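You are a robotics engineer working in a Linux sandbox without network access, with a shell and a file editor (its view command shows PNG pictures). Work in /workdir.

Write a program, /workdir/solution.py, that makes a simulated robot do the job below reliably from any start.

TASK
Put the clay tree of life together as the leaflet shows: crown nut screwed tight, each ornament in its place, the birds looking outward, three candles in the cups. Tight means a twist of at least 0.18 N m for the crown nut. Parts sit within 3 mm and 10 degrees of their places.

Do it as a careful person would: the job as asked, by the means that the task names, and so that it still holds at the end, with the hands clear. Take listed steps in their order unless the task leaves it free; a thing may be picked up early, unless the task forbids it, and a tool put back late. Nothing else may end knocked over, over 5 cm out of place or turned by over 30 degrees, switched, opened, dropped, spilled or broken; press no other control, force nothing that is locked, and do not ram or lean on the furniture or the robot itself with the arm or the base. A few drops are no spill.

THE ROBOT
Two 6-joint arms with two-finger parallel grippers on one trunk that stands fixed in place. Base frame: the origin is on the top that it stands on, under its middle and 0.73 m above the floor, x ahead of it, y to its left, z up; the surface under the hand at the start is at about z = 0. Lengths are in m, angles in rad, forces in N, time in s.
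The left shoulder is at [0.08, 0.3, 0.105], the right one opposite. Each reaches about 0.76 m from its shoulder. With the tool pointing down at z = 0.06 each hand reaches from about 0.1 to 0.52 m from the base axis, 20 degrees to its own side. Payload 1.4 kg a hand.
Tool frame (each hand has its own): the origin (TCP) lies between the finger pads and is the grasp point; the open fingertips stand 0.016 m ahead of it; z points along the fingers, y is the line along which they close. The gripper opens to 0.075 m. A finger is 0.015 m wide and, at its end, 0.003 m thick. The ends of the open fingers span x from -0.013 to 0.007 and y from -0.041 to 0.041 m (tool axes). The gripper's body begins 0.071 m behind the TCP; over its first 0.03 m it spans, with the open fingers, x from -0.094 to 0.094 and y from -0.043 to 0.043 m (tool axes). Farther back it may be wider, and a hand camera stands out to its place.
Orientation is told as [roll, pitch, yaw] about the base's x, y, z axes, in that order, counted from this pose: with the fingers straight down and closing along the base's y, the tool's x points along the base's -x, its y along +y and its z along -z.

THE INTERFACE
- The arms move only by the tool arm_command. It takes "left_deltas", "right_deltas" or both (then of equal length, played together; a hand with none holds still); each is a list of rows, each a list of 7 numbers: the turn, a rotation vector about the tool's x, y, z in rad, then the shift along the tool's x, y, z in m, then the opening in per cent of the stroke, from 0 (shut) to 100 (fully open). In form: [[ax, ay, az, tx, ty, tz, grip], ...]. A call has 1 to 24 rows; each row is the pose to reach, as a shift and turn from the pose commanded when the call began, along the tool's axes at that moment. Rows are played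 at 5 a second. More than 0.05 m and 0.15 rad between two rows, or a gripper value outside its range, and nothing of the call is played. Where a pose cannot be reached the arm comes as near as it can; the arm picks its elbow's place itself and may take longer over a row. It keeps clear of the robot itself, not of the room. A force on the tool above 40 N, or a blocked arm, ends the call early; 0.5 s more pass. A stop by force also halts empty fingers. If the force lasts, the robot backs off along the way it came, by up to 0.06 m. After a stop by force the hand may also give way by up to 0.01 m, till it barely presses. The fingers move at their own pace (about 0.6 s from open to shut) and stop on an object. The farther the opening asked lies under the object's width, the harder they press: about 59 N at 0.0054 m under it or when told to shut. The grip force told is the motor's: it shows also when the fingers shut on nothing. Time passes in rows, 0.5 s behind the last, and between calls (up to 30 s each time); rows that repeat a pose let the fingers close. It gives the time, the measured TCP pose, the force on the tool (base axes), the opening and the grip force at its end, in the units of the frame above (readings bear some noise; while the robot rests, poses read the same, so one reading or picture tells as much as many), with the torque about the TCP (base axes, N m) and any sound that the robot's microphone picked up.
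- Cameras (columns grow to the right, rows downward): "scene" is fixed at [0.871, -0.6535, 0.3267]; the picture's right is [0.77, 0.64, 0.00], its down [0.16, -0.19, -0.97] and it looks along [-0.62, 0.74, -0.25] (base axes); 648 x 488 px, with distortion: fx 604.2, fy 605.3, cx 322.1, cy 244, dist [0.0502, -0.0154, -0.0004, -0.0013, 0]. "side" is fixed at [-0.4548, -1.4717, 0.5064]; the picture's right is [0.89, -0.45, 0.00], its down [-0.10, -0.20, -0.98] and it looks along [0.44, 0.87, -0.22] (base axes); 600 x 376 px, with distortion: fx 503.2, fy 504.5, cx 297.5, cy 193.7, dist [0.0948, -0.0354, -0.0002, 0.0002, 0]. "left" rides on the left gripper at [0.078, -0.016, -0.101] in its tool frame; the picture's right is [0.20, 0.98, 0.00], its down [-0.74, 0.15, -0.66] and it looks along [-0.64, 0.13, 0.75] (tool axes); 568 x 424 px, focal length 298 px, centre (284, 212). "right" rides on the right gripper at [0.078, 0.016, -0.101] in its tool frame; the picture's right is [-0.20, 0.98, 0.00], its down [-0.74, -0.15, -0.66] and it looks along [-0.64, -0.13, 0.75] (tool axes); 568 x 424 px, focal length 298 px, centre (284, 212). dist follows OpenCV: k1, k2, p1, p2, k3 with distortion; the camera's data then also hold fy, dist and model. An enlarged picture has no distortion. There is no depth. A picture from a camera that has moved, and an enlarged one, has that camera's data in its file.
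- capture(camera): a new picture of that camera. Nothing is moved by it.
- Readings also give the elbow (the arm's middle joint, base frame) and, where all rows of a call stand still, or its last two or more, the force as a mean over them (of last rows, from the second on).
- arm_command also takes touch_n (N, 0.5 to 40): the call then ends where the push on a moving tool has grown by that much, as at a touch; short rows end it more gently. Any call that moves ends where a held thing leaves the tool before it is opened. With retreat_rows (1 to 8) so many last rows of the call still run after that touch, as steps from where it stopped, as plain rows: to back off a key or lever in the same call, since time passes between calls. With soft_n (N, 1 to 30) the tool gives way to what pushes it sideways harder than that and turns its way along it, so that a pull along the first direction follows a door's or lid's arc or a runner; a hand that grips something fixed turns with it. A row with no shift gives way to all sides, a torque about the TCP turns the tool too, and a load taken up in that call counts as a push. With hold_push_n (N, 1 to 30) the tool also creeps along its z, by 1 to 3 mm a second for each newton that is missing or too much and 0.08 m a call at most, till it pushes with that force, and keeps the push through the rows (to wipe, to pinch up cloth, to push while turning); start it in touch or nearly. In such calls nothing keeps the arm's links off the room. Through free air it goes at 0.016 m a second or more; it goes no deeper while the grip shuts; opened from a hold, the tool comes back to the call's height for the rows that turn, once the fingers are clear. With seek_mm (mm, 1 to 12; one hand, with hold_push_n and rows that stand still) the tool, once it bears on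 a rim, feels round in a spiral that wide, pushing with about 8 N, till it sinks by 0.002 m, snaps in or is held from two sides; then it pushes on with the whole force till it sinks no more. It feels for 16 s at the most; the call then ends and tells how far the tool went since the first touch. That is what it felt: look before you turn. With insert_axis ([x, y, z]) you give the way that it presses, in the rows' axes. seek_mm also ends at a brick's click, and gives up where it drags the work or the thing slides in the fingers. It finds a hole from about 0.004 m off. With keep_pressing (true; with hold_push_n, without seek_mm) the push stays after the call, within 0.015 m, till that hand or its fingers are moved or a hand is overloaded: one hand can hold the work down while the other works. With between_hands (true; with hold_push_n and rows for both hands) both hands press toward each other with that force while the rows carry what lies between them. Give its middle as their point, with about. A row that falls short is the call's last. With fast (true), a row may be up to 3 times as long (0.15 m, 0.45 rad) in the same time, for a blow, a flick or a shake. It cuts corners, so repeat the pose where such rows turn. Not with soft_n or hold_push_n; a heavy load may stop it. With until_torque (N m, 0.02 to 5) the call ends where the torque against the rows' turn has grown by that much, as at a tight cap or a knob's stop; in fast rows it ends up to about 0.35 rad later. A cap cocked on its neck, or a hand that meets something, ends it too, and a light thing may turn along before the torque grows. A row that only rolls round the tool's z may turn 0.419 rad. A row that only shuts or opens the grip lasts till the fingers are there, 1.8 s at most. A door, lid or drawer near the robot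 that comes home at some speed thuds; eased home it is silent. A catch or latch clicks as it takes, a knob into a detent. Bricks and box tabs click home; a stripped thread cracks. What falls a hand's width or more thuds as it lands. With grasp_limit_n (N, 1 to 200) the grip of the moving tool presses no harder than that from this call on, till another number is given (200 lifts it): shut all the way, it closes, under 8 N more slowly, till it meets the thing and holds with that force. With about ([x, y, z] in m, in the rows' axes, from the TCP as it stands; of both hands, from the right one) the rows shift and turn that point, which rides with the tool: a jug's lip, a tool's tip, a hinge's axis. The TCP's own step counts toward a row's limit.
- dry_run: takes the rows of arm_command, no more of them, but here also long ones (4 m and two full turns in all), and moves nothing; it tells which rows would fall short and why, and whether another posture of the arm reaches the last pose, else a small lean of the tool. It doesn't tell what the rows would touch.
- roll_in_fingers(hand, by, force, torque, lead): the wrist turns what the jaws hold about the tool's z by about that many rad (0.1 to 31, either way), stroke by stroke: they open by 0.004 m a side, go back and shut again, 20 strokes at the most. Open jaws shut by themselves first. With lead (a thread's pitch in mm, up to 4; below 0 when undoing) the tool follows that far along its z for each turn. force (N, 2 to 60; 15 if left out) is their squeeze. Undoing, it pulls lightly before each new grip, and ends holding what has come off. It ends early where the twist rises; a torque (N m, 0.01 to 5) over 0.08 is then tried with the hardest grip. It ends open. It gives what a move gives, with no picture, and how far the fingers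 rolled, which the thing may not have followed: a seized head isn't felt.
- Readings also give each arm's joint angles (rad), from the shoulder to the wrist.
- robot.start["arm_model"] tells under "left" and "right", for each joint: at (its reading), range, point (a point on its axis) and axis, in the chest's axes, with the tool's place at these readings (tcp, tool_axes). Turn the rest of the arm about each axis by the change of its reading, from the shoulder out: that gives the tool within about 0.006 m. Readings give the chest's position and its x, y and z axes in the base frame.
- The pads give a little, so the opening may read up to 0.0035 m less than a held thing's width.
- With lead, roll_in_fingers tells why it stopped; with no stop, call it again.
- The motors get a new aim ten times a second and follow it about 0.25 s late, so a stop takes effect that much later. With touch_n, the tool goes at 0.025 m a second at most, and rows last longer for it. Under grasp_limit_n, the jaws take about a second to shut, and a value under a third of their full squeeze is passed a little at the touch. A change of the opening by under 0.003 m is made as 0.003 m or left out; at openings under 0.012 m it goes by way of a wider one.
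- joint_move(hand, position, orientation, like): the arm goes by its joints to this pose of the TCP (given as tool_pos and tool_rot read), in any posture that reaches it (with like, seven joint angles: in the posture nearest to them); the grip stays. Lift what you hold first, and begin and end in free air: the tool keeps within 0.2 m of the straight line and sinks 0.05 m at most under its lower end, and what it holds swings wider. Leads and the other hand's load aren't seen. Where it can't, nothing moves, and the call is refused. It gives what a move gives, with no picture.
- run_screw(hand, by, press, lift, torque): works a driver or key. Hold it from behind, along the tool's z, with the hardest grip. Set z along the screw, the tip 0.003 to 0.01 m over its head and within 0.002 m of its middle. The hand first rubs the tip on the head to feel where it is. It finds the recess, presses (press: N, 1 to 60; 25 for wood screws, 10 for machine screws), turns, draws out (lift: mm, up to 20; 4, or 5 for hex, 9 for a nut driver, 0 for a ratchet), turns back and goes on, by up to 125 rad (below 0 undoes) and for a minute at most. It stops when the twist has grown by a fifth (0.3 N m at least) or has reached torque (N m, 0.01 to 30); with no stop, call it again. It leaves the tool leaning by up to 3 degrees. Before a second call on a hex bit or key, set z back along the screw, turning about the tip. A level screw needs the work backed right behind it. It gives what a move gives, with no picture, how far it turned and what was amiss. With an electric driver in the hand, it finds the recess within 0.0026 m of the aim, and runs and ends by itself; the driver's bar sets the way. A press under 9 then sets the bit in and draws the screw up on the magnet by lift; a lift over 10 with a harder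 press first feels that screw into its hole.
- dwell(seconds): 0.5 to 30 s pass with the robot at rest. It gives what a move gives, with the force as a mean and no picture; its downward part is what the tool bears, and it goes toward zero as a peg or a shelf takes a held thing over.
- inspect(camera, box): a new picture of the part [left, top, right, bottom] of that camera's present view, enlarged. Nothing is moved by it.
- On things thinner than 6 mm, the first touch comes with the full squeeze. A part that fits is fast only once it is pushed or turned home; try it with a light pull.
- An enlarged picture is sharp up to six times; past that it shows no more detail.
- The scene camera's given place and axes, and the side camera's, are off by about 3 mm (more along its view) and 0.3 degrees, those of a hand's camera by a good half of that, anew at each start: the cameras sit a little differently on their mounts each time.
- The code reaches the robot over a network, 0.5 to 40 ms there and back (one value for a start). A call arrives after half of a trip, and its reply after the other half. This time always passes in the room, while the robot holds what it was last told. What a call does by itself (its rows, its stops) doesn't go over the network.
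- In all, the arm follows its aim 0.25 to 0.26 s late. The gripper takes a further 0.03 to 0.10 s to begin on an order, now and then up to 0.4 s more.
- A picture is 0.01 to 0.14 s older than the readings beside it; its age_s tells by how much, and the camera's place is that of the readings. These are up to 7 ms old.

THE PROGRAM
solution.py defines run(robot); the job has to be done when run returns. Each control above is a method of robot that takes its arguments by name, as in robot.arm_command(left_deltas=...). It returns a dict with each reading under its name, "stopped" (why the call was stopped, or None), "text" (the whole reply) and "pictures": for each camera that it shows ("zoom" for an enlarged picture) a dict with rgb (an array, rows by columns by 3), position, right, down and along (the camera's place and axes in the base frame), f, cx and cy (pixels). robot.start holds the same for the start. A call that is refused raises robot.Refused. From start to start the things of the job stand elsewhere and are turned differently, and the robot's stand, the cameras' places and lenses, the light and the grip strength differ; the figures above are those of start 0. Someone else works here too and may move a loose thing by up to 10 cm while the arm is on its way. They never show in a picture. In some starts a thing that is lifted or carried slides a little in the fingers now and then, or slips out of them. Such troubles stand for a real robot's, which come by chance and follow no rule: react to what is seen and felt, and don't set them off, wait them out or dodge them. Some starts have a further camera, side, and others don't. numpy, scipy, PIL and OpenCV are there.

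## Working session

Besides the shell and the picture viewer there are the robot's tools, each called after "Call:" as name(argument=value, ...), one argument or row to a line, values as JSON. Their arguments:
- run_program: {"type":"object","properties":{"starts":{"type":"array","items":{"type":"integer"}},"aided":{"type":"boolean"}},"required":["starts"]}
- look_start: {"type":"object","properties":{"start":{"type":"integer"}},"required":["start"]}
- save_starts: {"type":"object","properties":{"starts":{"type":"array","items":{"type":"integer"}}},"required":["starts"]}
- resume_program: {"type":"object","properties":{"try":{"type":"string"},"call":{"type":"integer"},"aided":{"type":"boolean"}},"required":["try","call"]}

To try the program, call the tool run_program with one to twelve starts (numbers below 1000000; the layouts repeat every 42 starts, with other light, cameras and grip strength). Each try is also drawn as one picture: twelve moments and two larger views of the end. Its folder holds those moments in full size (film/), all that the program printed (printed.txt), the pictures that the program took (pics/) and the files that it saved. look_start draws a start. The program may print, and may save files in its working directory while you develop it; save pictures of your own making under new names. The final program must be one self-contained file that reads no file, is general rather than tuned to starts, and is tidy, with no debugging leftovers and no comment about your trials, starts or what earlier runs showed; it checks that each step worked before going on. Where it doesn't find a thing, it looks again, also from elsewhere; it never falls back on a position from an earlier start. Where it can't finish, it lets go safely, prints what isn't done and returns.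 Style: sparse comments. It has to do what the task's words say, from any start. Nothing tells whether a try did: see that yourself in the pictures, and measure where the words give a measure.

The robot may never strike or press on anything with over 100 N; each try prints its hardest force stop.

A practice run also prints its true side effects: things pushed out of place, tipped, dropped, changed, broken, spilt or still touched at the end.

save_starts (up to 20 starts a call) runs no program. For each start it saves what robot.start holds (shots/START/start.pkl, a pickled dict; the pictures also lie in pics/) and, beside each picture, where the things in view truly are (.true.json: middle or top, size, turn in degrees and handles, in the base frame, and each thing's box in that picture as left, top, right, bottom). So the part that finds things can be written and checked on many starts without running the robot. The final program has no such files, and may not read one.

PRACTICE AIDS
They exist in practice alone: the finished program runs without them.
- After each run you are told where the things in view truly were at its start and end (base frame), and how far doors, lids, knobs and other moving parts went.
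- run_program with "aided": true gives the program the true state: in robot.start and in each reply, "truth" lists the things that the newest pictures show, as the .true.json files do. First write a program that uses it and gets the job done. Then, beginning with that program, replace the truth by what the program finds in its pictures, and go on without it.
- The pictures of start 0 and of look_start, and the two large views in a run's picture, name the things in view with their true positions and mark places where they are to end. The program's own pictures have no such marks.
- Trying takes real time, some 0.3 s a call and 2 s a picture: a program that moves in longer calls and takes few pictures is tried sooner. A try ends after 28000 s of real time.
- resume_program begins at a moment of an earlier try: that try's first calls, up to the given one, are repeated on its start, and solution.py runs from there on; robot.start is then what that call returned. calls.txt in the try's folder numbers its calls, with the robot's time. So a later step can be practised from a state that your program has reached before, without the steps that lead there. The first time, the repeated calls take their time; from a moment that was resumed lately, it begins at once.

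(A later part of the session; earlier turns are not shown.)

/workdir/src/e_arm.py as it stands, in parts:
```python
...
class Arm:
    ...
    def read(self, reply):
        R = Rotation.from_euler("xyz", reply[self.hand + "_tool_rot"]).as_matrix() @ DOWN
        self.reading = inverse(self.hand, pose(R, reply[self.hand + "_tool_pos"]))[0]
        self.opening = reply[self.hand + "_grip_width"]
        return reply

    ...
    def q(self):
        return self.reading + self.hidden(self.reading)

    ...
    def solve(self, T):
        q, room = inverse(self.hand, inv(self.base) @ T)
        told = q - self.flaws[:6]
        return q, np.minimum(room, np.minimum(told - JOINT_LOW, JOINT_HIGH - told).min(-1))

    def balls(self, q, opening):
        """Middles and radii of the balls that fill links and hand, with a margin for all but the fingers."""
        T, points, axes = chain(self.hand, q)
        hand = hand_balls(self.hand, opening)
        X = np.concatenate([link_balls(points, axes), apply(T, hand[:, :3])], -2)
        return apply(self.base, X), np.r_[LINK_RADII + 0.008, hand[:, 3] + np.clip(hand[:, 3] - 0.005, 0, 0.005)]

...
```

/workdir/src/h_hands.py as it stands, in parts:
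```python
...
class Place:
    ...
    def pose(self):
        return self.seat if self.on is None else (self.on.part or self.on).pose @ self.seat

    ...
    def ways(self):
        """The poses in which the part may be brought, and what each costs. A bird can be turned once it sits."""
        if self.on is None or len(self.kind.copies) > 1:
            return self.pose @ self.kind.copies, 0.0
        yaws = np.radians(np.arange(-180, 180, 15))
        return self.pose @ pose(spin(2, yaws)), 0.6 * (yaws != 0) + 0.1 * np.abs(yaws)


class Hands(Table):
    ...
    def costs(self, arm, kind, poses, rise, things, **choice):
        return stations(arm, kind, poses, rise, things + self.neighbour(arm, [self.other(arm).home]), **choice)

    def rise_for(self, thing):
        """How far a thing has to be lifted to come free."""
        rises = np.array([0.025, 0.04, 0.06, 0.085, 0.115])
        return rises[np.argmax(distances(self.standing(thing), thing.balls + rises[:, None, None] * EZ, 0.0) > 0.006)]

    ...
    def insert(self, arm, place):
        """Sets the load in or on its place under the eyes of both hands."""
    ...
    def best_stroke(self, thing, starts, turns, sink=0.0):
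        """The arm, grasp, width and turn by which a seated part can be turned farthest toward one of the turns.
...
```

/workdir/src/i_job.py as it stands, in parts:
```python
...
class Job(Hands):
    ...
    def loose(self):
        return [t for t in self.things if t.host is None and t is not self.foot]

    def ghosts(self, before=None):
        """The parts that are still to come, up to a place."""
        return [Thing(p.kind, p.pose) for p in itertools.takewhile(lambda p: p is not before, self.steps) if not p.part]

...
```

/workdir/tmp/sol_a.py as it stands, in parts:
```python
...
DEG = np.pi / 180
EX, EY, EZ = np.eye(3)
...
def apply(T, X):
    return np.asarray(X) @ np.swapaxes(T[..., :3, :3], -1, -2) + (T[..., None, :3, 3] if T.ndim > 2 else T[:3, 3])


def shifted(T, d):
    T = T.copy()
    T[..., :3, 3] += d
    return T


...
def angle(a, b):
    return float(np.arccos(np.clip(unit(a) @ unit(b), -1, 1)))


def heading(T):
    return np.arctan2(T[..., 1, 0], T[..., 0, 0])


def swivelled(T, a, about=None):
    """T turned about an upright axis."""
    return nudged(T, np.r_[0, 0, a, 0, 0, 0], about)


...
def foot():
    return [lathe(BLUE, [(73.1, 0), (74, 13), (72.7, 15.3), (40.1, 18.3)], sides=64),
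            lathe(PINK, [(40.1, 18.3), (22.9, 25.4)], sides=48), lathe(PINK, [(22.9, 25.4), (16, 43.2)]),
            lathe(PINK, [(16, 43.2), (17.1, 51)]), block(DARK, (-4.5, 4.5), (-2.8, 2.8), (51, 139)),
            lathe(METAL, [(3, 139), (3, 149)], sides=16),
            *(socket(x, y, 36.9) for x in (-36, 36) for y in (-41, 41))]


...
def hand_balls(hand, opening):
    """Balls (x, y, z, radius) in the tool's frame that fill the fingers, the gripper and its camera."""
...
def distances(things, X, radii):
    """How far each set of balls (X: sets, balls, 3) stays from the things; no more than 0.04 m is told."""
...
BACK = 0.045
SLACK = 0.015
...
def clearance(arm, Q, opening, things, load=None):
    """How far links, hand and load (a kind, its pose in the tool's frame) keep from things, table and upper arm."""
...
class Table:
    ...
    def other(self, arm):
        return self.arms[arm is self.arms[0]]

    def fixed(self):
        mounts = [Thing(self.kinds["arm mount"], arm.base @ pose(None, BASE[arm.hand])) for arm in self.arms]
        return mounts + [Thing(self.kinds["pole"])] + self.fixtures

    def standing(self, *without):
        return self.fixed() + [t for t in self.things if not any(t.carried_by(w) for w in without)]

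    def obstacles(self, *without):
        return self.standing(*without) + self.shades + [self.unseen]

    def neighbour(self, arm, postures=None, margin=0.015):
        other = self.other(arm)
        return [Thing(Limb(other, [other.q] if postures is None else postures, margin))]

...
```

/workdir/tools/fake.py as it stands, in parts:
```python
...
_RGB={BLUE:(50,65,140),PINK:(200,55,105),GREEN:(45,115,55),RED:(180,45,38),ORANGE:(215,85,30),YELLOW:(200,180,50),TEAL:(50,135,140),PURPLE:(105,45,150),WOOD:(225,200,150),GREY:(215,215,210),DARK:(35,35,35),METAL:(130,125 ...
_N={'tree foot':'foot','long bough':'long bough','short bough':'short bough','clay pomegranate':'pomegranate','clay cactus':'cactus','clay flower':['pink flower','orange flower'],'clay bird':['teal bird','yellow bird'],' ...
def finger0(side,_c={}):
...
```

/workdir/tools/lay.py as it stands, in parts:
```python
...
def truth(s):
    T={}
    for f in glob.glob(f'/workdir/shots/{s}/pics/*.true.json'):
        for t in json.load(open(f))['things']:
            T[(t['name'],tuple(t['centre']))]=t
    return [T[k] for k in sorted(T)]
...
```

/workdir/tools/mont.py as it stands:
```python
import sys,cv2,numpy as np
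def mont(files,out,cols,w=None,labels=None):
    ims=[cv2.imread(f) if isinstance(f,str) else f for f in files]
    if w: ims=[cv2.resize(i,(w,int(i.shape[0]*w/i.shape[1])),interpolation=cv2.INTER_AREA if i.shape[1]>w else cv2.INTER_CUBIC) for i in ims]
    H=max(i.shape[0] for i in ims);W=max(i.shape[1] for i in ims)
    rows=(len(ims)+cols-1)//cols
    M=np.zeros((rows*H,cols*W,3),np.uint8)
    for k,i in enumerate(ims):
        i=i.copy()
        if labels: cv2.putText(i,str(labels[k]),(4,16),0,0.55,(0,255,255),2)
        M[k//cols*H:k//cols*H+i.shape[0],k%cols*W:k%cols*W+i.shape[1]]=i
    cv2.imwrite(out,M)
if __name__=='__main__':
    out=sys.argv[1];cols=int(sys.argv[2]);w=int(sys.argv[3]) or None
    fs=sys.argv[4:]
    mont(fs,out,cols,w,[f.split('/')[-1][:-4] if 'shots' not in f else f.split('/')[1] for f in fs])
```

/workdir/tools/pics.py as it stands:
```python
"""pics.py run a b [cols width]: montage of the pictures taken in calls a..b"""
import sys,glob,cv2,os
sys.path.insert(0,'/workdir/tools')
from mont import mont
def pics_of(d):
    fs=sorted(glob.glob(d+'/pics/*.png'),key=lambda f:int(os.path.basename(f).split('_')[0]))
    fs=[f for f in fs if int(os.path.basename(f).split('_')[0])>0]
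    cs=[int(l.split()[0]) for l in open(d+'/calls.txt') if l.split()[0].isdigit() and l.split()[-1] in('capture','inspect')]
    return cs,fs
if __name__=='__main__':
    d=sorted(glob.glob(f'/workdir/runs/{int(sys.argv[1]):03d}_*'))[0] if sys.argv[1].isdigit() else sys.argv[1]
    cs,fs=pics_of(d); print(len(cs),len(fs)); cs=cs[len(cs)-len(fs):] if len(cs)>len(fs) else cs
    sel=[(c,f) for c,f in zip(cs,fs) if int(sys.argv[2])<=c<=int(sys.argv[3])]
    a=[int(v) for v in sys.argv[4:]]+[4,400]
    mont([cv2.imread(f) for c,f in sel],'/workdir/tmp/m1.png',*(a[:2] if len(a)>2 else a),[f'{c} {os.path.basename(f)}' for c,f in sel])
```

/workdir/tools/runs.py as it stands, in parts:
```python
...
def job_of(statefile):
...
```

```bash
cd /workdir && cat tools/dev.py tools/runs.py tools/build.py; sed -n 660,700p runs/026_start35/calls.txt | cut -c1-220; ls tmp/off3 | tail; python tools/build.py tmp/empty.py
```

```text
import sys,glob,pickle,os
sys.path.insert(0,'/workdir/tools')
from mont import mont
import grid
def source(upto='z'): return ''.join(open(f).read() for f in sorted(glob.glob('/workdir/src/?_*.py')) if os.path.basename(f)[0]<=upto)
for _f in sorted(glob.glob('/workdir/src/?_*.py')): exec(compile(open(_f).read(),_f,'exec'))
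np.set_printoptions(precision=2,suppress=True,linewidth=170)
def draw(view,items,others=(),up=1,im=None,col=(255,255,255),gain=1):
    if im is None:
        im=(255*(view.rgb[:,:,::-1]/255)**(1/gain)).astype(np.uint8).copy()
        if up!=1: im=cv2.resize(im,None,fx=up,fy=up,interpolation=cv2.INTER_CUBIC)
    for k,(s,T) in enumerate(items):
        h=[o for j,(s2,P) in enumerate(list(items)+list(others)) if j!=k for o in outlines(view,s2,P)]
        X,n,a,b=contour(view,s,T,h,4/up)
        for p in view.pixels(X)*up: cv2.circle(im,(int(p[0]*16-8),int(p[1]*16-8)),14,col,-1,cv2.LINE_AA,4)
    return im
def aspic(view): return dict(rgb=view.rgb.astype(np.uint8),position=view.pose[:3,3],right=view.pose[:3,0],down=view.pose[:3,1],along=view.pose[:3,2],f=view.f,cx=view.centre[0],cy=view.centre[1])
def rd(r,h):
    T=pose(Rotation.from_euler('xyz',r[h+'_tool_rot']).as_matrix()@DOWN,r[h+'_tool_pos'])
    return T,inverse(h,T)[0]
def sdist(view,piece,T,q):
    uv=view.pixels(apply(inv(view.pose)@T,piece.points)); P=uv[cv2.convexHull(uv.astype(np.float32),returnPoints=False)[:,0]]
    e=np.roll(P,-1,0)-P; k=np.linalg.norm(e,axis=1)>1e-3; n=unit(e[k,::-1]*[1,-1])
    return (q@n.T-(n*P[k]).sum(1)).max(1)
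def owned(view,shape,T,others,reach,step=4):
    X,n,a,b=contour(view,shape,T,others,step); uv=view.pixels(X)
    if len(X)<8: return None
    at,cl=find_borders(view,uv,n,a,b,reach)
    own=outlines(view,shape,T); Tc=inv(view.pose)@T
    idx=np.array([k for k,p in enumerate(shape) if Outline(view,p,Tc).shown])
    who=idx[first_hit(view,own,uv-0.3*n)]
    k=cl>0.35
    return (uv+at[:,None]*n)[k],who[k],cl[k]
def bundle(build,P,obs,fixed=(),rounds=(8,5,4,3,3),sig=2.0,belief=None,others=None,colours=None):
    """obs: list of [view,T,T_prior]; P dict of params"""
    names=[k for k in P if k not in fixed]; P=dict(P); P0=dict(P)
    belief=information(0.1,0.03) if belief is None else belief
    for reach in rounds:
        S=build(P); Sd=[build({**P,k:P[k]+0.05}) for k in names]
        H=np.eye(len(names))/sig**2; g=np.array([P[k]-P0[k] for k in names])/sig**2; back=[]; allr=[]
        for i,o in enumerate(obs):
            v,T,Tp=o; m=owned(v,build(P,colours[i]) if colours and colours[i] else S,T,others[i] if others else [],reach)
            if m is None: back.append(None); continue
            q,who,cl=m
            def res(S2,T2,base=None):
                r=np.zeros(len(q)) if base is None else base.copy()
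                for k in np.unique(who):
                    if base is not None and S2[k].points.shape==S[k].points.shape and np.allclose(S2[k].points,S[k].points,atol=1e-9): continue
                    r[who==k]=sdist(v,S2[k],T2,q[who==k])
                return r
            r=res(S,T); allr.append(r)
            A=np.array([(res(s,T,r)-r)/0.05 for s in Sd]).T
            B=np.array([(res(S,nudged(T,e*1e-4))-r)/1e-4 for e in np.eye(6)]).T
            w=cl**2/(1+(r/max(1.2,reach/3))**2)**2/1.5**2
            BB=np.linalg.inv(B.T@(B*w[:,None])+belief); AB=A.T@(B*w[:,None]); gb=B.T@(w*r)+belief@gap(Tp,T)
            H+=A.T@(A*w[:,None])-AB@BB@AB.T; g+=A.T@(w*r)-AB@BB@gb; back.append((BB,AB,gb))
        d=-np.linalg.solve(H,g)
        for k,x in zip(names,d): P[k]+=x
        for o,b in zip(obs,back):
            if b: o[1]=nudged(o[1],-b[0]@(b[2]+b[1].T@d))
    sd=np.sqrt(np.diag(np.linalg.inv(H)))
    print('mad px',np.median(np.abs(np.concatenate(allr))).round(2),' '.join(f'{k}={P[k]:.2f}({s:.2f})' for k,s in zip(names,sd)))
    return P
# exec after tools/dev.py: replay helpers
import json,pickle,glob,os
from pics import pics_of
class _Stub:
    class Refused(Exception): pass
    def __init__(s,start=0): s.start=pickle.load(open(f'/workdir/shots/{start}/start.pkl','rb')); s.n=0
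    def capture(s,camera): return s.start
def rundir(n): return sorted(glob.glob(f'/workdir/runs/{int(n):03d}_*'))[0] if str(n).isdigit() else n
def job_of(statefile):
    st=pickle.load(open(statefile,'rb')); job=Job(_Stub())
    job.things=[Thing(job.kinds[n],T) for n,T,h in st['things']]; job.fixtures=[Thing(job.kinds[n],T) for n,T in st['fixtures']]
    job.unseen.kind.fence=st['fence']; at=lambda k: None if k is None else job.things[k]
    for t,s in zip(job.things,st['things']): t.host=at(s[2])
    for p,(k,seat) in zip(job.steps,st['parts']):
        p.part=at(k)
        if p.name in('foot','crown nut'): p.seat=seat
    job.foot=job.things[0]; job.__dict__.update(st['flags']); job.rng.bit_generator.state=st['rng']
    for a,d,k in zip(job.arms,st['arms'],st['loads']):
        a.__dict__.update(d); a.assume(a.flaws); a.load=at(k); a.reading=inverse(a.hand,a.aim)[0]; a.opening=a.grip
    return job
def view_of(job,run,call,hand=None,opening=None):
    cs,fs=pics_of(rundir(run)); cs=cs[len(cs)-len(fs):]; f=fs[cs.index(call)]
    pic=json.load(open(f[:-3]+'json')); pic['rgb']=cv2.imread(f)[:,:,::-1]; v=View(pic)
    if hand is None: hand=min((0,1),key=lambda k:norm(v.pose[:3,3]-BASE[HANDS[k]]))
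    a=job.arms[hand]; a.reading=inverse(a.hand,v.pose@inv(a.told_lens))[0]; v.pose=a.camera(a.reading)
    if opening is not None: a.opening=opening
    v.hands=[o for shape,T in a.fingers() for o in outlines(v,shape,T)]
    return v
#!/usr/bin/env python
"""build.py [script.py [state.pkl]] -> solution.py (final form without arguments)"""
import sys,glob,base64,zlib
src=''.join(open(f).read() for f in sorted(glob.glob('/workdir/src/?_*.py')))
if len(sys.argv)>1:
    src+=open('/workdir/tools/harness.py').read()
    src+='\nSTATE = %r\n'%(base64.b64encode(zlib.compress(open(sys.argv[2],'rb').read())).decode() if len(sys.argv)>2 else None)
    src+=open(sys.argv[1]).read()
compile(src,'solution.py','exec')
open('/workdir/solution.py','w').write(src); print(src.count('\n'),'lines')
660 925.4 s arm_command
661 925.5 s inspect
662 925.5 s inspect
663 926.8 s arm_command
664 927.9 s arm_command
665 927.9 s inspect
666 928.0 s inspect
667 929.2 s arm_command
668 930.2 s arm_command
669 931.9 s arm_command
670 931.9 s inspect
671 932.0 s inspect
672 938.2 s arm_command
673 938.2 s inspect
674 939.6 s arm_command
675 941.4 s arm_command
676 941.4 s inspect
677 942.6 s arm_command
678 944.5 s arm_command
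679 948.9 s arm_command
680 950.0 s arm_command
681 950.9 s arm_command
682 953.3 s arm_command
683 953.3 s inspect
684 958.0 s arm_command
685 962.8 s arm_command
686 963.6 s joint_move
687 964.6 s arm_command
688 966.2 s joint_move
689 969.8 s arm_command
690 969.8 s capture
691 972.1 s arm_command
692 972.1 s capture
693 972.3 s inspect
694 977.1 s arm_command
695 980.7 s arm_command
696 980.7 s inspect
697 984.9 s arm_command
698 988.5 s arm_command
699 988.5 s inspect
700 989.9 s arm_command
state_0520_fill_teal_bird.pkl
state_0520_recover_teal_bird.pkl
state_0529_fill_teal_bird.pkl
state_0529_recover_teal_bird.pkl
state_0536_fill_teal_bird.pkl
state_0536_recover_teal_bird.pkl
state_0545_fill_teal_bird.pkl
state_0545_recover_teal_bird.pkl
state_0552_fill_teal_bird.pkl
state_0553_end.pkl
2413 lines
```

```bash
cd /workdir && ls runs/026_start35/film; cat > tmp/t1.py <<'E'
exec(open('tools/dev.py').read()); exec(open('tools/runs.py').read())
job=job_of('runs/026_start35/state_0671_straighten_yellow_bird.pkl')
place=job.named['yellow bird']; thing=place.part
print(place.askew/DEG, [a.q for a in job.arms])
arm,grasp,width,by=job.best_stroke(thing,[0],[-place.askew,-place.askew-2*np.pi*np.sign(-place.askew)])
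print(arm.hand,width,by/DEG)
start=thing.pose@grasp
for a in np.linspace(0,by,10):
    T=swivelled(start,a,thing.pose[:3,3]); q,room=arm.solve(T)
    o=job.other(arm)
    X,r=arm.balls(q[None],width)
    print(round(a/DEG),q,room.round(2),distances(job.neighbour(arm,margin=0),X,r).round(3), clearance(arm,q[None],width,job.standing(thing)).round(3))
job2=job_of('runs/026_start35/state_0683_recover_yellow_bird.pkl')
print([a.q for a in job2.arms])
E
python tmp/t1.py
```

```text
00_525s.png
01_555s.png
02_618s.png
03_652s.png
04_688s.png
05_764s.png
06_804s.png
07_894s.png
08_941s.png
09_991s.png
10_1102s.png
11_1148s.png
119.67245222290107 [array([-1.03, -0.64,  2.61, -0.15, -0.02, -0.83]), array([ 0.13, -0.55,  2.69, -0.11,  1.14, -0.95])]
right 0.0086 -90.0
0 [ 0.62 -0.5   2.45  0.14  0.76  1.19] 0.6 [0.04] [0.01]
-10 [ 0.76 -0.56  2.5   0.05  0.49  1.02] 0.55 [0.03] [0.01]
-20 [ 0.91 -0.57  2.51  0.01  0.19  0.89] 0.54 [0.03] [0.02]
-30 [ 1.05 -0.54  2.5  -0.01 -0.11  0.78] 0.55 [0.01] [0.02]
-40 [ 1.17 -0.46  2.45 -0.   -0.38  0.66] 0.6 [-0.] [0.02]
-50 [ 1.25 -0.36  2.37  0.03 -0.61  0.54] 0.68 [-0.02] [0.01]
-60 [ 1.31 -0.24  2.26  0.13 -0.81  0.38] 0.72 [-0.02] [0.01]
-70 [ 1.34 -0.11  2.12  0.3  -0.97  0.19] 0.56 [-0.03] [0.01]
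-80 [ 1.34  0.05  1.92  0.58 -1.09 -0.08] 0.44 [-0.04] [0.01]
-90 [ 1.34  0.23  1.67  0.97 -1.17 -0.44] 0.37 [-0.05] [0.01]
[array([-1.03, -0.64,  2.61, -0.15, -0.02, -0.83]), array([ 1.47, -0.09,  1.99,  0.86, -1.14, -0.04])]
```

View /workdir/runs/026_start35/film/08_941s.png

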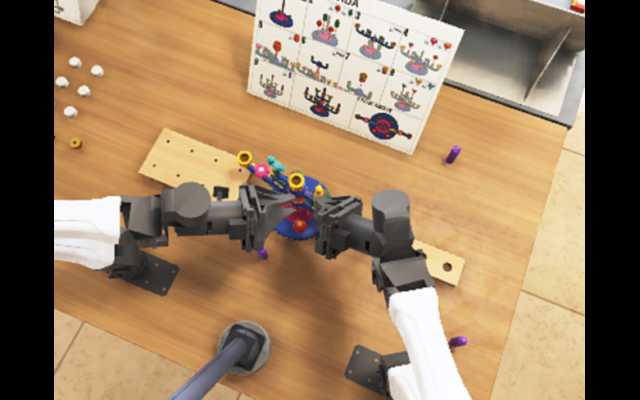

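```bash
cd /workdir && cat > tmp/t2.py <<'E'
exec(open('tools/dev.py').read()); exec(open('tools/runs.py').read())
import re
cases={2:'teal bird',3:'teal bird',18:'teal bird',15:'yellow bird',34:'yellow bird',38:'yellow bird',39:'yellow bird',40:'yellow bird',6:'pink flower',7:'orange flower',33:'orange flower',31:'front right pomegranate',37:'front right pomegranate'}
for s,n in cases.items():
    fs=sorted(glob.glob(f'tmp/off{s}/state_*_fill_{n.replace(" ","_")}.pkl'))
    if not fs: print(s,'none'); continue
    for f in (fs[0],fs[-1]):
        job=job_of(f); place=job.named[n]
        print('==',s,n,os.path.basename(f),'foot',job.foot.pose[:2,3]*1e3,round(heading(job.foot.pose)/DEG),'fix',[(t.kind.name[:4],(t.pose[:2,3]*1e3).round().tolist()) for t in job.fixtures])
        for t in job.loose():
            if t.kind is not place.kind: continue
            k=t.kind; things=job.obstacles(t); ways,extra=place.ways()
            take=np.array([job.costs(a,k,t.pose@k.copies,job.rise_for(t),things).min(1) for a in job.arms])
            take0=np.array([job.costs(a,k,t.pose@k.copies,job.rise_for(t),job.fixed()).min(1) for a in job.arms])
            put=np.array([(job.costs(a,k,ways,place.rise,things+job.ghosts(place))+extra).min(1) for a in job.arms])
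            near=sorted((round(distances([u],t.balls[None],0.)[0]*1e3),u.kind.name) for u in job.standing(t))[:3]
            print('   at',(t.centre*1e3).round(),'tilt',round(angle(t.pose[:3,2],EZ)/DEG),'up-dir',round(np.arctan2(t.pose[1,2],t.pose[0,2])/DEG),'take',np.isfinite(take).sum(1),take.min(1),'alone',np.isfinite(take0).sum(1),'put',np.isfinite(put).sum(1),put.min(1),'both',np.isfinite(put+take).sum(1),near)
E
python tmp/t2.py
```

```text
== 2 teal bird state_0481_fill_teal_bird.pkl foot [321.88  68.33] -86 fix [('leaf', [541.0, 119.0])]
   at [229. 180.   7.] tilt 90 up-dir 95 take [0 0] [inf inf] alone [0 0] put [74 56] [0.9  0.69] both [0 0] [(40, 'arm mount'), (40, 'arm mount'), (40, 'bead')]
== 2 teal bird state_0626_fill_teal_bird.pkl foot [322.21  67.88] -86 fix [('leaf', [541.0, 119.0])]
   at [229. 180.   7.] tilt 90 up-dir 95 take [0 0] [inf inf] alone [0 0] put [74 56] [0.89 0.69] both [0 0] [(40, 'arm mount'), (40, 'arm mount'), (40, 'bead')]
== 3 teal bird state_0452_fill_teal_bird.pkl foot [328.92 -40.63] -94 fix [('leaf', [538.0, -36.0])]
   at [189. 207.   7.] tilt 90 up-dir -171 take [0 0] [inf inf] alone [0 0] put [78 66] [0.73 0.69] both [0 0] [(40, 'arm mount'), (40, 'arm mount'), (40, 'bead')]
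== 3 teal bird state_0552_fill_teal_bird.pkl foot [328.19 -40.56] -98 fix [('leaf', [538.0, -36.0])]
   at [189. 207.   7.] tilt 90 up-dir -171 take [0 0] [inf inf] alone [0 0] put [74 66] [0.76 0.68] both [0 0] [(40, 'arm mount'), (40, 'arm mount'), (40, 'bead')]
== 18 teal bird state_0513_fill_teal_bird.pkl foot [267.32 -16.11] -92 fix [('leaf', [484.0, -31.0])]
   at [471.  79.   9.] tilt 74 up-dir -111 take [0 0] [inf inf] alone [0 0] put [74 57] [0.72 0.66] both [0 0] [(4, 'leaflet'), (40, 'arm mount'), (40, 'arm mount')]
== 18 teal bird state_0619_fill_teal_bird.pkl foot [267.28 -16.14] -92 fix [('leaf', [484.0, -31.0])]
   at [471.  79.   9.] tilt 74 up-dir -111 take [0 0] [inf inf] alone [0 0] put [74 57] [0.72 0.66] both [0 0] [(4, 'leaflet'), (40, 'arm mount'), (40, 'arm mount')]
== 15 yellow bird state_0537_fill_yellow_bird.pkl foot [287.94  35.64] -96 fix [('leaf', [550.0, 135.0])]
   at [536.  75.   7.] tilt 90 up-dir 124 take [0 0] [inf inf] alone [0 0] put [65 76] [0.79 0.66] both [0 0] [(4, 'leaflet'), (40, 'arm mount'), (40, 'arm mount')]
== 15 yellow bird state_0649_fill_yellow_bird.pkl foot [287.87  36.4 ] -101 fix [('leaf', [550.0, 135.0])]
   at [536.  75.   7.] tilt 90 up-dir 124 take [0 0] [inf inf] alone [0 0] put [66 78] [0.86 0.64] both [0 0] [(4, 'leaflet'), (40, 'arm mount'), (40, 'arm mount')]
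== 34 yellow bird state_0566_fill_yellow_bird.pkl foot [251.84  12.33] -96 fix [('leaf', [441.0, -103.0])]
   at [ 25. 106.   7.] tilt 90 up-dir 147 take [0 0] [inf inf] alone [0 0] put [53 72] [0.73 0.67] both [0 0] [(40, 'arm mount'), (40, 'arm mount'), (40, 'bead')]
== 34 yellow bird state_0681_fill_yellow_bird.pkl foot [251.24  12.31] -96 fix [('leaf', [441.0, -103.0])]
   at [ 25. 106.   7.] tilt 90 up-dir 147 take [0 0] [inf inf] alone [0 0] put [53 72] [0.73 0.67] both [0 0] [(40, 'arm mount'), (40, 'arm mount'), (40, 'bead')]
== 38 yellow bird state_0555_fill_yellow_bird.pkl foot [287.3    0.14] -96 fix [('leaf', [544.0, -185.0])]
   at [106. 169.   7.] tilt 90 up-dir 8 take [0 0] [inf inf] alone [0 0] put [57 77] [0.76 0.69] both [0 0] [(3, 'arm mount'), (40, 'arm mount'), (40, 'bead')]
== 38 yellow bird state_0655_fill_yellow_bird.pkl foot [287.51   0.23] -103 fix [('leaf', [544.0, -185.0])]
   at [106. 169.   7.] tilt 90 up-dir 8 take [0 0] [inf inf] alone [0 0] put [61 75] [0.84 0.66] both [0 0] [(3, 'arm mount'), (40, 'arm mount'), (40, 'bead')]
== 39 yellow bird state_0517_fill_yellow_bird.pkl foot [287.57   0.27] -96 fix [('leaf', [546.0, 115.0])]
   at [545. 467.   7.] tilt 90 up-dir -24 take [0 0] [inf inf] alone [0 0] put [59 78] [0.8  0.68] both [0 0] [(40, 'arm mount'), (40, 'arm mount'), (40, 'bead')]
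== 39 yellow bird state_0627_fill_yellow_bird.pkl foot [287.63  -0.06] -50 fix [('leaf', [546.0, 115.0])]
   at [545. 467.   7.] tilt 90 up-dir -24 take [0 0] [inf inf] alone [0 0] put [65 79] [0.64 1.1 ] both [0 0] [(40, 'arm mount'), (40, 'arm mount'), (40, 'bead')]
== 40 yellow bird state_0522_fill_yellow_bird.pkl foot [288.94   0.1 ] -96 fix [('leaf', [527.0, -78.0])]
   at [106. 138.  11.] tilt 67 up-dir -71 take [0 0] [inf inf] alone [0 0] put [59 78] [0.8  0.69] both [0 0] [(38, 'arm mount'), (40, 'arm mount'), (40, 'bead')]
== 40 yellow bird state_0618_fill_yellow_bird.pkl foot [289.01   0.13] -96 fix [('leaf', [527.0, -78.0])]
   at [106. 138.  11.] tilt 67 up-dir -71 take [0 0] [inf inf] alone [0 0] put [59 78] [0.8  0.69] both [0 0] [(38, 'arm mount'), (40, 'arm mount'), (40, 'bead')]
== 6 pink flower state_0278_fill_pink_flower.pkl foot [263.72  11.99] -90 fix [('leaf', [477.0, -12.0])]
   at [407.  36.  35.] tilt 180 up-dir -140 take [2 2] [0.71 0.45] alone [2 2] put [24  6] [0.49 0.43] both [0 0] [(40, 'arm mount'), (40, 'arm mount'), (40, 'bead')]
== 6 pink flower state_0487_fill_pink_flower.pkl foot [263.72  11.99] -90 fix [('leaf', [477.0, -12.0])]
   at [407.  36.  35.] tilt 180 up-dir -140 take [2 2] [0.32 0.35] alone [2 2] put [24  6] [0.49 0.43] both [0 0] [(40, 'arm mount'), (40, 'arm mount'), (40, 'bead')]
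== 7 orange flower state_0291_fill_orange_flower.pkl foot [287.86   0.16] -90 fix [('leaf', [561.0, -61.0])]
   at [358. 312.  36.] tilt 180 up-dir 82 take [2 0] [0.44  inf] alone [2 0] put [ 7 22] [0.44 0.49] both [0 0] [(40, 'arm mount'), (40, 'arm mount'), (40, 'bead')]
== 7 orange flower state_0416_fill_orange_flower.pkl foot [287.72   0.38] -92 fix [('leaf', [561.0, -61.0])]
   at [358. 312.  36.] tilt 180 up-dir 82 take [2 0] [0.44  inf] alone [2 0] put [ 7 21] [0.44 0.48] both [0 0] [(40, 'arm mount'), (40, 'arm mount'), (40, 'bead')]
== 33 orange flower state_0351_fill_orange_flower.pkl foot [276.13  -0.05] -90 fix [('leaf', [537.0, -18.0])]
   at [419. 378.  18.] tilt 180 up-dir -122 take [0 0] [inf inf] alone [0 0] put [ 6 24] [0.44 0.48] both [0 0] [(40, 'arm mount'), (40, 'arm mount'), (40, 'bead')]
== 33 orange flower state_0484_fill_orange_flower.pkl foot [276.13  -0.05] -90 fix [('leaf', [537.0, -18.0])]
   at [419. 378.  18.] tilt 180 up-dir -122 take [0 0] [inf inf] alone [0 0] put [ 6 24] [0.44 0.48] both [0 0] [(40, 'arm mount'), (40, 'arm mount'), (40, 'bead')]
== 31 front right pomegranate state_0195_fill_front_right_pomegranate.pkl foot [300.94  -0.57] -90 fix [('leaf', [555.0, -88.0])]
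   at [157. 286.  13.] tilt 68 up-dir 155 take [0 0] [inf inf] alone [0 0] put [19 20] [0.65 0.45] both [0 0] [(24, 'arm mount'), (40, 'arm mount'), (40, 'bead')]
== 31 front right pomegranate state_0344_fill_front_right_pomegranate.pkl foot [300.94  -0.57] -90 fix [('leaf', [555.0, -88.0])]
   at [157. 286.  13.] tilt 68 up-dir 155 take [0 0] [inf inf] alone [0 0] put [20 20] [0.59 0.45] both [0 0] [(24, 'arm mount'), (40, 'arm mount'), (40, 'bead')]
== 37 front right pomegranate state_0173_fill_front_right_pomegranate.pkl foot [289.22  35.57] -90 fix [('leaf', [532.0, -187.0])]
   at [410.  50.  21.] tilt 146 up-dir 110 take [6 6] [0.4  0.75] alone [8 7] put [20 20] [0.55 0.43] both [0 0] [(27, 'long bough'), (31, 'foot'), (40, 'arm mount')]
== 37 front right pomegranate state_0343_fill_front_right_pomegranate.pkl foot [289.22  35.57] -90 fix [('leaf', [532.0, -187.0])]
   at [410.  50.  21.] tilt 146 up-dir 110 take [7 6] [0.36 0.75] alone [8 7] put [20 20] [0.55 0.46] both [0 0] [(31, 'foot'), (40, 'arm mount'), (40, 'arm mount')]
```

```bash
cd /workdir && cat tools/lay.py; for s in 6 7; do grep -nE "flower" tmp/b_a/$s.log | head -24 | cut -c1-170; done; python - <<'E'
import sys; sys.path.insert(0,'tools')
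from lay import truth
import numpy as np
for s in range(42):
    odd=[(t['name'].replace('clay ',''),np.round(np.array(t['centre'])*1e3).astype(int).tolist(),round(t['tilt'])) for t in truth(s) if 'bird' in t['name'] or abs(t['tilt'])>3]
    print(s,odd)
E
```

```text
import json,glob,pickle,numpy as np
def truth(s):
    T={}
    for f in glob.glob(f'/workdir/shots/{s}/pics/*.true.json'):
        for t in json.load(open(f))['things']:
            T[(t['name'],tuple(t['centre']))]=t
    return [T[k] for k in sorted(T)]
if __name__=='__main__':
  for s in range(42):
    T=truth(s)
    f=[t for t in T if t['name']=='tree foot'][0]
    b=[t for t in T if t['name']=='long bough'][0]
    odd=[(t['name'],t['centre'],t['tilt']) for t in T if (t['name']=='clay bird')!=(t['tilt']!=0) or (t['name']=='clay bird' and t['tilt']!=90) or t['foot_top_z'][0]>0.002]
    print(s,'foot',f['centre'][:2],f['yaw'],'LB',b['centre'][:2],b['yaw'],odd, set(tuple(t['size']) for t in T if t['name'] in('tree foot','long bough')))
62:      34 rec1 pink flower 0.77 [416.6  41.2  19.1] tilt 178 low 1.3
68:      40 rec2 pink flower 0.80 [407.3  36.2  34.9] tilt 179 low 17.1
73:      45 rec1 orange flower 0.96 [333.2 139.7  17.6] tilt 0 low -0.1
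75:      47 rec2 orange flower 0.97 [333.7 139.5  18.2] tilt 0 low 0.5
270:FILL pink flower [call 278 t 372 real 41]
282:FILL pink flower [call 293 t 391 real 45]
286:RECOVER pink flower [call 295 t 394 real 50]
303:FILL pink flower [call 312 t 418 real 52]
304:  carry orange flower [333.7 139.5  17.7] tilt 0 left cost 5.55 w 29.500000000000004 in part 20 on table 20 -> free spot [ 152.5 -199.6    1.6] [call 312 t 418 real 5
305:       locate orange flower 1 0.94 deg [0.1 0.2 0. ] mm [-0.5  0.4  0.1] d151 c314
306:       locate orange flower 2 0.93 deg [-0.1 -0.1  0. ] mm [-0.  -0.   0.1] d152 c316
309:       fit_load orange flower 1 0.95 deg [-0.2 -0.3  0. ] mm [-0.  0.  0.] d153 c319
311:       fit_load orange flower 1 0.95 deg [-0.1 -0.2  0.2] mm [0.1 0.1 0. ] d154 c322
314:       locate orange flower 1 0.47 deg [-0.9 -2.   3. ] mm [-0.9  2.   0.6] d155 c327
315:FILL pink flower [call 327 t 436 real 57]
327:FILL pink flower [call 341 t 453 real 61]
339:FILL pink flower [call 356 t 472 real 66]
351:FILL pink flower [call 370 t 483 real 72]
363:FILL pink flower [call 385 t 502 real 76]
375:FILL pink flower [call 400 t 519 real 82]
376:  !! TROUBLE NoWay the pink flower cannot be reached ['<module>', 'run', 'work', 'fill'] [call 400 t 519 real 86]
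377:RECOVER pink flower [call 400 t 519 real 86]
393:FILL pink flower [call 409 t 536 real 87]
394:  !! TROUBLE NoWay the pink flower cannot be reached ['<module>', 'run', 'work', 'fill'] [call 409 t 536 real 91]
54:      27 rec1 pink flower 0.76 [ 215.7 -178.5   20.1] tilt 174 low 2.2
60:      33 rec1 pink flower 0.76 [ 216.2 -178.6   20.4] tilt 176 low 2.6
63:      36 rec1 orange flower 0.43 [539.7 264.   16. ] tilt 94 low -0.2
65:      38 rec1 orange flower 0.80 [357.  311.9  17.8] tilt 0 low 0.1
69:      42 rec2 pink flower 0.86 [ 214.9 -174.2   14.2] tilt 1 low -3.5
80:      53 rec2 orange flower 0.77 [357.7 312.4  35.7] tilt 179 low 17.9
264:FILL pink flower [call 267 t 346 real 34]
265:  carry pink flower [ 214.9 -174.2   17.7] tilt 0 right cost 1.3 w 29.500000000000004 in part 30 on table 30 -> pink flower [287.7  90.2  69. ] [call 267 t 346 real 3
266:       locate pink flower 1 0.81 deg [0.1 0.  0. ] mm [-1.7  1.6 -0.1] d129 c270
267:       locate pink flower 2 0.93 deg [-0.1 -0.   0. ] mm [-0.1 -0.2  0. ] d130 c272
270:       fit_load pink flower 1 0.76 deg [-0.  -0.2 -0. ] mm [0.1 0.  0.1] d131 c275
276:       fit_load pink flower 2 0.84 deg [-0.1 -0.1  0. ] mm [0.2 0.1 0.1] d132 c279
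280:       fit_load pink flower 2 0.85 deg [-0.1  0.2  0. ] mm [-0.1 -0.   0. ] d134 c282
286:       fit_load pink flower 2 0.84 deg [-0.  0. -0.] mm [0.1 0.1 0.1] d136 c286
291:       sits pink flower 2 0.83 deg [ 0.1 -0.2  0. ] mm [ 0.1 -0.   0.2] d138 c291
292:FILL orange flower [call 291 t 371 real 37]
304:FILL orange flower [call 306 t 391 real 41]
316:FILL orange flower [call 320 t 403 real 45]
317:  !! TROUBLE NoWay the orange flower cannot be reached ['<module>', 'run', 'work', 'fill'] [call 320 t 403 real 47]
318:RECOVER orange flower [call 320 t 403 real 47]
331:FILL orange flower [call 327 t 417 real 48]
332:  !! TROUBLE NoWay the orange flower cannot be reached ['<module>', 'run', 'work', 'fill'] [call 327 t 417 real 51]
333:RECOVER orange flower [call 327 t 417 real 51]
343:FILL orange flower [call 334 t 431 real 52]
0 [('bird', [164, 75, 7], 90), ('bird', [333, 86, 7], 90)]
1 [('bird', [332, 334, 7], 90), ('bird', [392, 366, 7], 90)]
2 [('bird', [179, 307, 7], 90), ('bird', [231, 183, 7], 90), ('cactus', [190, 210, 12], 92)]
3 [('bird', [190, 213, 7], 90), ('bird', [489, -7, 7], 90)]
4 [('bird', [172, 404, 15], 65), ('bird', [515, 243, 7], 90)]
5 [('bird', [348, -373, 7], 90), ('bird', [445, -29, 7], 90)]
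6 [('bird', [340, 195, 7], 90), ('bird', [465, -50, 7], 90)]
7 [('bird', [101, 33, 7], 90), ('bird', [184, -183, 7], 90), ('pomegranate', [146, 87, 12], 68)]
8 [('bird', [190, 315, 7], 90), ('bird', [410, 355, 7], 90)]
9 [('bird', [222, 484, 7], 90), ('bird', [389, 450, 15], 67), ('flower', [342, 255, 16], 96)]
10 [('bird', [226, 251, 14], 117), ('bird', [485, 198, 7], 90)]
11 [('bird', [198, 199, 7], 90), ('bird', [429, 200, 7], 90)]
12 [('bird', [214, 420, 7], 90), ('bird', [371, 491, 7], 90)]
13 [('bird', [382, 12, 7], 90), ('bird', [389, -71, 7], 90)]
14 [('bird', [201, 234, 7], 90), ('bird', [468, 102, 11], 84), ('flower', [414, 239, 16], 96)]
15 [('bird', [363, 563, 7], 90), ('bird', [526, 67, 7], 90)]
16 [('bird', [190, 487, 7], 90), ('bird', [335, 65, 15], 65)]
17 [('bird', [145, -84, 7], 90), ('bird', [421, -73, 7], 90)]
18 [('bird', [347, 149, 7], 90), ('bird', [477, 69, 13], 74), ('flower', [283, 343, 16], 96)]
19 [('bird', [235, 0, 7], 90), ('bird', [407, -86, 7], 90)]
20 [('bird', [387, 188, 7], 90), ('bird', [420, 408, 7], 90)]
21 [('bird', [161, -200, 7], 90), ('bird', [173, -34, 7], 90), ('cactus', [480, -120, 12], 92)]
22 [('bird', [219, 387, 7], 90), ('bird', [238, 364, 7], 90)]
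23 [('bird', [394, -363, 7], 90), ('bird', [485, 110, 7], 90)]
24 [('bird', [334, 423, 7], 90), ('bird', [338, 359, 31], 0)]
25 [('bird', [121, -143, 7], 90), ('bird', [363, 151, 7], 90), ('cactus', [151, -45, 12], 92)]
26 [('bird', [325, -108, 7], 90), ('bird', [378, 271, 15], 71)]
27 [('bird', [139, 151, 7], 90), ('bird', [212, 242, 7], 90)]
28 [('bird', [126, 241, 7], 90), ('bird', [551, 477, 7], 90)]
29 [('bird', [328, -102, 7], 90), ('bird', [408, 247, 7], 90), ('purple candle', [283, -408, 9], 90)]
30 [('bird', [153, -40, 7], 90), ('bird', [308, 379, 7], 90), ('flower', [259, 25, 10], 59)]
31 [('bird', [330, 28, 15], 67), ('bird', [445, 326, 7], 90), ('pomegranate', [152, 281, 12], 68)]
32 [('bird', [409, -72, 7], 90), ('bird', [414, -8, 15], 65)]
33 [('bird', [165, -2, 7], 90), ('bird', [185, 368, 7], 90), ('cactus', [446, 205, 21], 128), ('flower', [421, 373, 16], 180), ('pomegranate', [138, 285, 12], 68)]
34 [('bird', [30, 109, 7], 90), ('bird', [321, 211, 7], 90)]
35 [('bird', [153, 317, 7], 90), ('bird', [340, 454, 7], 90)]
36 [('bird', [194, 388, 7], 90), ('bird', [423, 291, 7], 90)]
37 [('bird', [183, 184, 7], 90), ('bird', [454, -104, 7], 90), ('pomegranate', [421, 49, 19], 146), ('purple candle', [153, -219, 9], 90)]
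38 [('bird', [94, 173, 7], 90), ('bird', [128, 98, 7], 90), ('cactus', [206, 211, 12], 92)]
39 [('bird', [411, 407, 7], 90), ('bird', [544, 463, 7], 90)]
40 [('bird', [118, 145, 15], 67), ('bird', [474, 62, 7], 90)]
41 [('bird', [246, 134, 7], 90), ('bird', [411, 271, 7], 90), ('flower', [348, 122, 16], 96)]
```

```bash
cd /workdir && cat > tmp/t3.py <<'E'
exec(open('tools/dev.py').read()); exec(open('tools/runs.py').read())
cases={2:'teal bird',3:'teal bird',18:'teal bird',15:'yellow bird',34:'yellow bird',38:'yellow bird',39:'yellow bird',40:'yellow bird',33:'orange flower',31:'front right pomegranate'}
for s,n in cases.items():
    f=sorted(glob.glob(f'tmp/off{s}/state_*_fill_{n.replace(" ","_")}.pkl'))[-1]
    job=job_of(f); place=job.named[n]
    for t in job.loose():
        if t.kind is not place.kind: continue
        k=t.kind; print('==',s,n,(t.centre*1e3).round(),'tilt',round(angle(t.pose[:3,2],EZ)/DEG))
        for arm in job.arms:
            tools=((t.pose@k.copies)[None]@k.grasps[:,None]).reshape(-1,4,4); W=np.repeat(k.widths,len(k.copies))
            tab=np.array([ (apply(T,hand_balls(arm.hand,w+SLACK)[:,:3])[:,2]-hand_balls(arm.hand,w+SLACK)[:,3]).min() for T,w in zip(tools,W)])
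            ok=tab>-0.0002; tools,W=tools[ok],W[ok]
            Q,room=arm.solve(np.array([tools,tools@pose(None,-BACK*EZ),shifted(tools,0.025*EZ)])); room=room.min(0)
            ok=room>0.01; msg=''
            if ok.any():
                c0=np.array([min(clearance(arm,Q[j,i][None],W[i]+SLACK,[])[0] for j in range(3)) for i in np.flatnonzero(ok)])
                c1=np.array([min(clearance(arm,Q[j,i][None],W[i]+SLACK,job.fixed())[0] for j in range(3)) for i in np.flatnonzero(ok)])
                c2=np.array([min(clearance(arm,Q[j,i][None],W[i]+SLACK,job.neighbour(arm,[job.other(arm).home]))[0] for j in range(3)) for i in np.flatnonzero(ok)])
                msg=f'self/table {np.sort(c0)[-4:]*1e3} fixed {np.sort(c1)[-4:]*1e3} nb {np.sort(c2)[-4:]*1e3}'
            print('   ',arm.hand,'above table',len(tools),'reach',ok.sum(),'best room',room.max().round(2) if len(room) else None,msg)
E
python tmp/t3.py
```

```text
== 2 teal bird [229. 180.   7.] tilt 90
    left above table 15 reach 5 best room 0.41 self/table [1.66 5.21 6.4  7.88] fixed [-25. -25. -25. -25.] nb [1.66 5.21 6.4  7.88]
    right above table 15 reach 0 best room -1.13 
== 3 teal bird [189. 207.   7.] tilt 90
    left above table 15 reach 1 best room 0.13 self/table [7.88] fixed [-25.] nb [7.88]
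    right above table 15 reach 0 best room -1.25 
== 18 teal bird [471.  79.   9.] tilt 74
    left above table 21 reach 3 best room 0.16 self/table [ 3.3  10.6  15.46] fixed [-18. -18. -18.] nb [ 3.3  10.6  15.46]
    right above table 21 reach 0 best room -1.48 
== 15 yellow bird [536.  75.   7.] tilt 90
    left above table 15 reach 0 best room -0.19 
    right above table 15 reach 0 best room -1.8 
== 34 yellow bird [ 25. 106.   7.] tilt 90
    left above table 15 reach 10 best room 0.5 self/table [ 8.02  9.6   9.67 11.5 ] fixed [-8. -8. -4. -4.] nb [ 8.02  9.6   9.67 11.5 ]
    right above table 15 reach 15 best room 0.33 self/table [ 8.02  9.6   9.67 11.5 ] fixed [-14. -14.  -4.  -4.] nb [ 8.02  9.6   9.67 11.5 ]
== 38 yellow bird [106. 169.   7.] tilt 90
    left above table 15 reach 13 best room 0.26 self/table [ 8.02  9.6   9.67 11.5 ] fixed [-4.79 -4.79 -4.79 -2.79] nb [ 8.02  9.6   9.67 11.5 ]
    right above table 15 reach 2 best room 0.06 self/table [4.53 9.6 ] fixed [-7.03 -7.03] nb [-17.74 -17.71]
== 39 yellow bird [545. 467.   7.] tilt 90
    left above table 15 reach 0 best room -1.12 
    right above table 15 reach 0 best room -3.82 
== 40 yellow bird [106. 138.  11.] tilt 67
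    left above table 21 reach 16 best room 0.48 self/table [22.67 23.44 24.38 25.16] fixed [-13.    -7.51  -6.51  -6.51] nb [22.67 23.44 24.38 25.16]
    right above table 21 reach 4 best room 0.61 self/table [17.02 18.48 21.76 23.35] fixed [-38.   -38.   -27.58 -27.58] nb [-5.32 -4.86 17.02 21.76]
== 33 orange flower [419. 378.  18.] tilt 180
    left above table 0 reach 0 best room None 
    right above table 0 reach 0 best room None 
== 31 front right pomegranate [157. 286.  13.] tilt 68
    left above table 53 reach 15 best room 0.23 self/table [5.17 5.25 6.44 6.56] fixed [-10.77  -9.7   -5.79  -2.04] nb [5.17 5.25 6.44 6.56]
    right above table 53 reach 0 best room -0.03 
```

```bash
cd /workdir && ls worlds tmp/*.pkl 2>/dev/null | head -20; python - <<'E'
import sys; sys.path.insert(0,'tools')
from lay import truth
import numpy as np
for s in (0,1,3,15,35,38):
    print(s,sorted((np.round(np.array(t['centre'][:2])*1e3).astype(int).tolist(),t['name'][-6:]) for t in truth(s) if abs(t['tilt'])<3 and any(k in t['name'] for k in('pome','cact','flower','candle'))))
E
grep -h "board" runs/02[2-4]*/log.txt | head -40; python - <<'E'
import cv2,numpy as np
ims=[cv2.imread(f'/workdir/shots/{s}/pics/000_scene.png') if __import__('os').path.exists(f'/workdir/shots/{s}/pics/000_scene.png') else None for s in (3,15,18,34,38,39)]
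import glob
print(glob.glob('/workdir/shots/3/pics/*'))
E
```

```text
tmp/cams.pkl
tmp/footposes.pkl
tmp/leaflets.pkl
tmp/px.pkl
0 [([152, 316], 'ranate'), ([189, 231], 'flower'), ([221, 149], 'flower'), ([247, 440], 'cactus'), ([263, -88], 'candle'), ([395, -293], 'candle'), ([398, -385], 'candle'), ([400, 348], 'cactus'), ([413, 156], 'ranate')]
1 [([126, 57], 'cactus'), ([169, 153], 'ranate'), ([191, -478], 'candle'), ([216, -229], 'candle'), ([294, 377], 'flower'), ([297, -229], 'candle'), ([390, 203], 'ranate'), ([441, 147], 'cactus'), ([589, 180], 'flower')]
3 [([110, -179], 'candle'), ([128, -26], 'cactus'), ([173, 163], 'flower'), ([181, -368], 'candle'), ([304, 408], 'cactus'), ([419, 182], 'ranate'), ([423, 95], 'flower'), ([442, -90], 'ranate'), ([527, -411], 'candle')]
15 [([117, 479], 'ranate'), ([152, 193], 'ranate'), ([154, 325], 'cactus'), ([158, 46], 'flower'), ([246, 192], 'cactus'), ([250, -301], 'candle'), ([359, -41], 'candle'), ([423, 378], 'flower'), ([491, -90], 'candle')]
35 [([135, 194], 'cactus'), ([172, 336], 'ranate'), ([174, -383], 'candle'), ([185, 48], 'candle'), ([268, 424], 'ranate'), ([380, 209], 'flower'), ([400, 344], 'cactus'), ([465, -15], 'flower'), ([553, -252], 'candle')]
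38 [([169, 236], 'flower'), ([183, 85], 'ranate'), ([222, -473], 'candle'), ([232, -198], 'candle'), ([392, 141], 'ranate'), ([474, 336], 'flower'), ([501, -281], 'candle'), ([535, 109], 'cactus')]
board [150. 211. 260.] 0.3 [ 522. -357.    0.] -0.0 0.6
board [ 60. 115.  20.] 0.8 [ 298. -135.    0.] -0.5 0.5
board [30. 85. 20.] 0.43 [250. 475.   0.] -1.8 0.5
board [150. 211. 260.] 0.33 [546.  11.   0.] 1.1 0.5
board [ 60. 115.  20.] 0.78 [312. 261.   0.] 1.1 0.4
board [30. 85. 20.] 0.84 [ 320. -270.    0.] 0.9 0.4
board [150. 211. 260.] 0.33 [545. -34.   0.] 0.5 0.5
board [ 60. 115.  20.] 0.84 [301. 265.   0.] -0.9 0.5
board [30. 85. 20.] 0.83 [ 310. -269.    0.] -1.8 0.4
   board [150. 211. 260.] 0.36 [533.  63.   0.] 0.0
   board [ 60. 115.  20.] 0.85 [301. 275.   0.] 0.9
   board [30. 85. 20.] 0.64 [ 315. -255.    0.] 2.3
   board [150. 211. 260.] 0.44 [532.  59.   0.] 1.4
   board [ 60. 115.  20.] 0.81 [300. 276.   0.] 1.6
   board [30. 85. 20.] 0.93 [ 315. -255.    0.] 0.9
['/workdir/shots/3/pics/000_scene.png', '/workdir/shots/3/pics/000_left.json', '/workdir/shots/3/pics/000_left.png', '/workdir/shots/3/pics/000_side.true.json', '/workdir/shots/3/pics/000_scene.json', '/workdir/shots/3/pics/000_scene.true.json', '/workdir/shots/3/pics/000_right.true.json', '/workdir/shots/3/pics/000_right.png', '/workdir/shots/3/pics/000_left.true.json', '/workdir/shots/3/pics/000_side.json', '/workdir/shots/3/pics/000_right.json', '/workdir/shots/3/pics/000_side.png']
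```

```bash
cd /workdir && python - <<'E'
import cv2,numpy as np
ims=[cv2.imread(f'/workdir/shots/{s}/pics/000_scene.png') for s in (3,15,18,34,38,39)]
ims=[cv2.resize(i,(648,488)) for i in ims]
cv2.imwrite('tmp/m1.png',np.vstack([np.hstack(ims[:3]),np.hstack(ims[3:])]))
E
ls runs/024_start35 | grep -v '^d0' | head; ls runs/024_start35/film
```

```text
calls.txt
film
film.png
log.txt
pics
printed.txt
solution.py
state_0002_begin_foot.pkl
state_0121_fill_front_left_pomegranate.pkl
state_0121_stand_foot_foot.pkl
00_0s.png
01_57s.png
02_114s.png
03_214s.png
04_337s.png
05_522s.png
06_766s.png
07_951s.png
08_1176s.png
09_1533s.png
10_1891s.png
11_2319s.png
```

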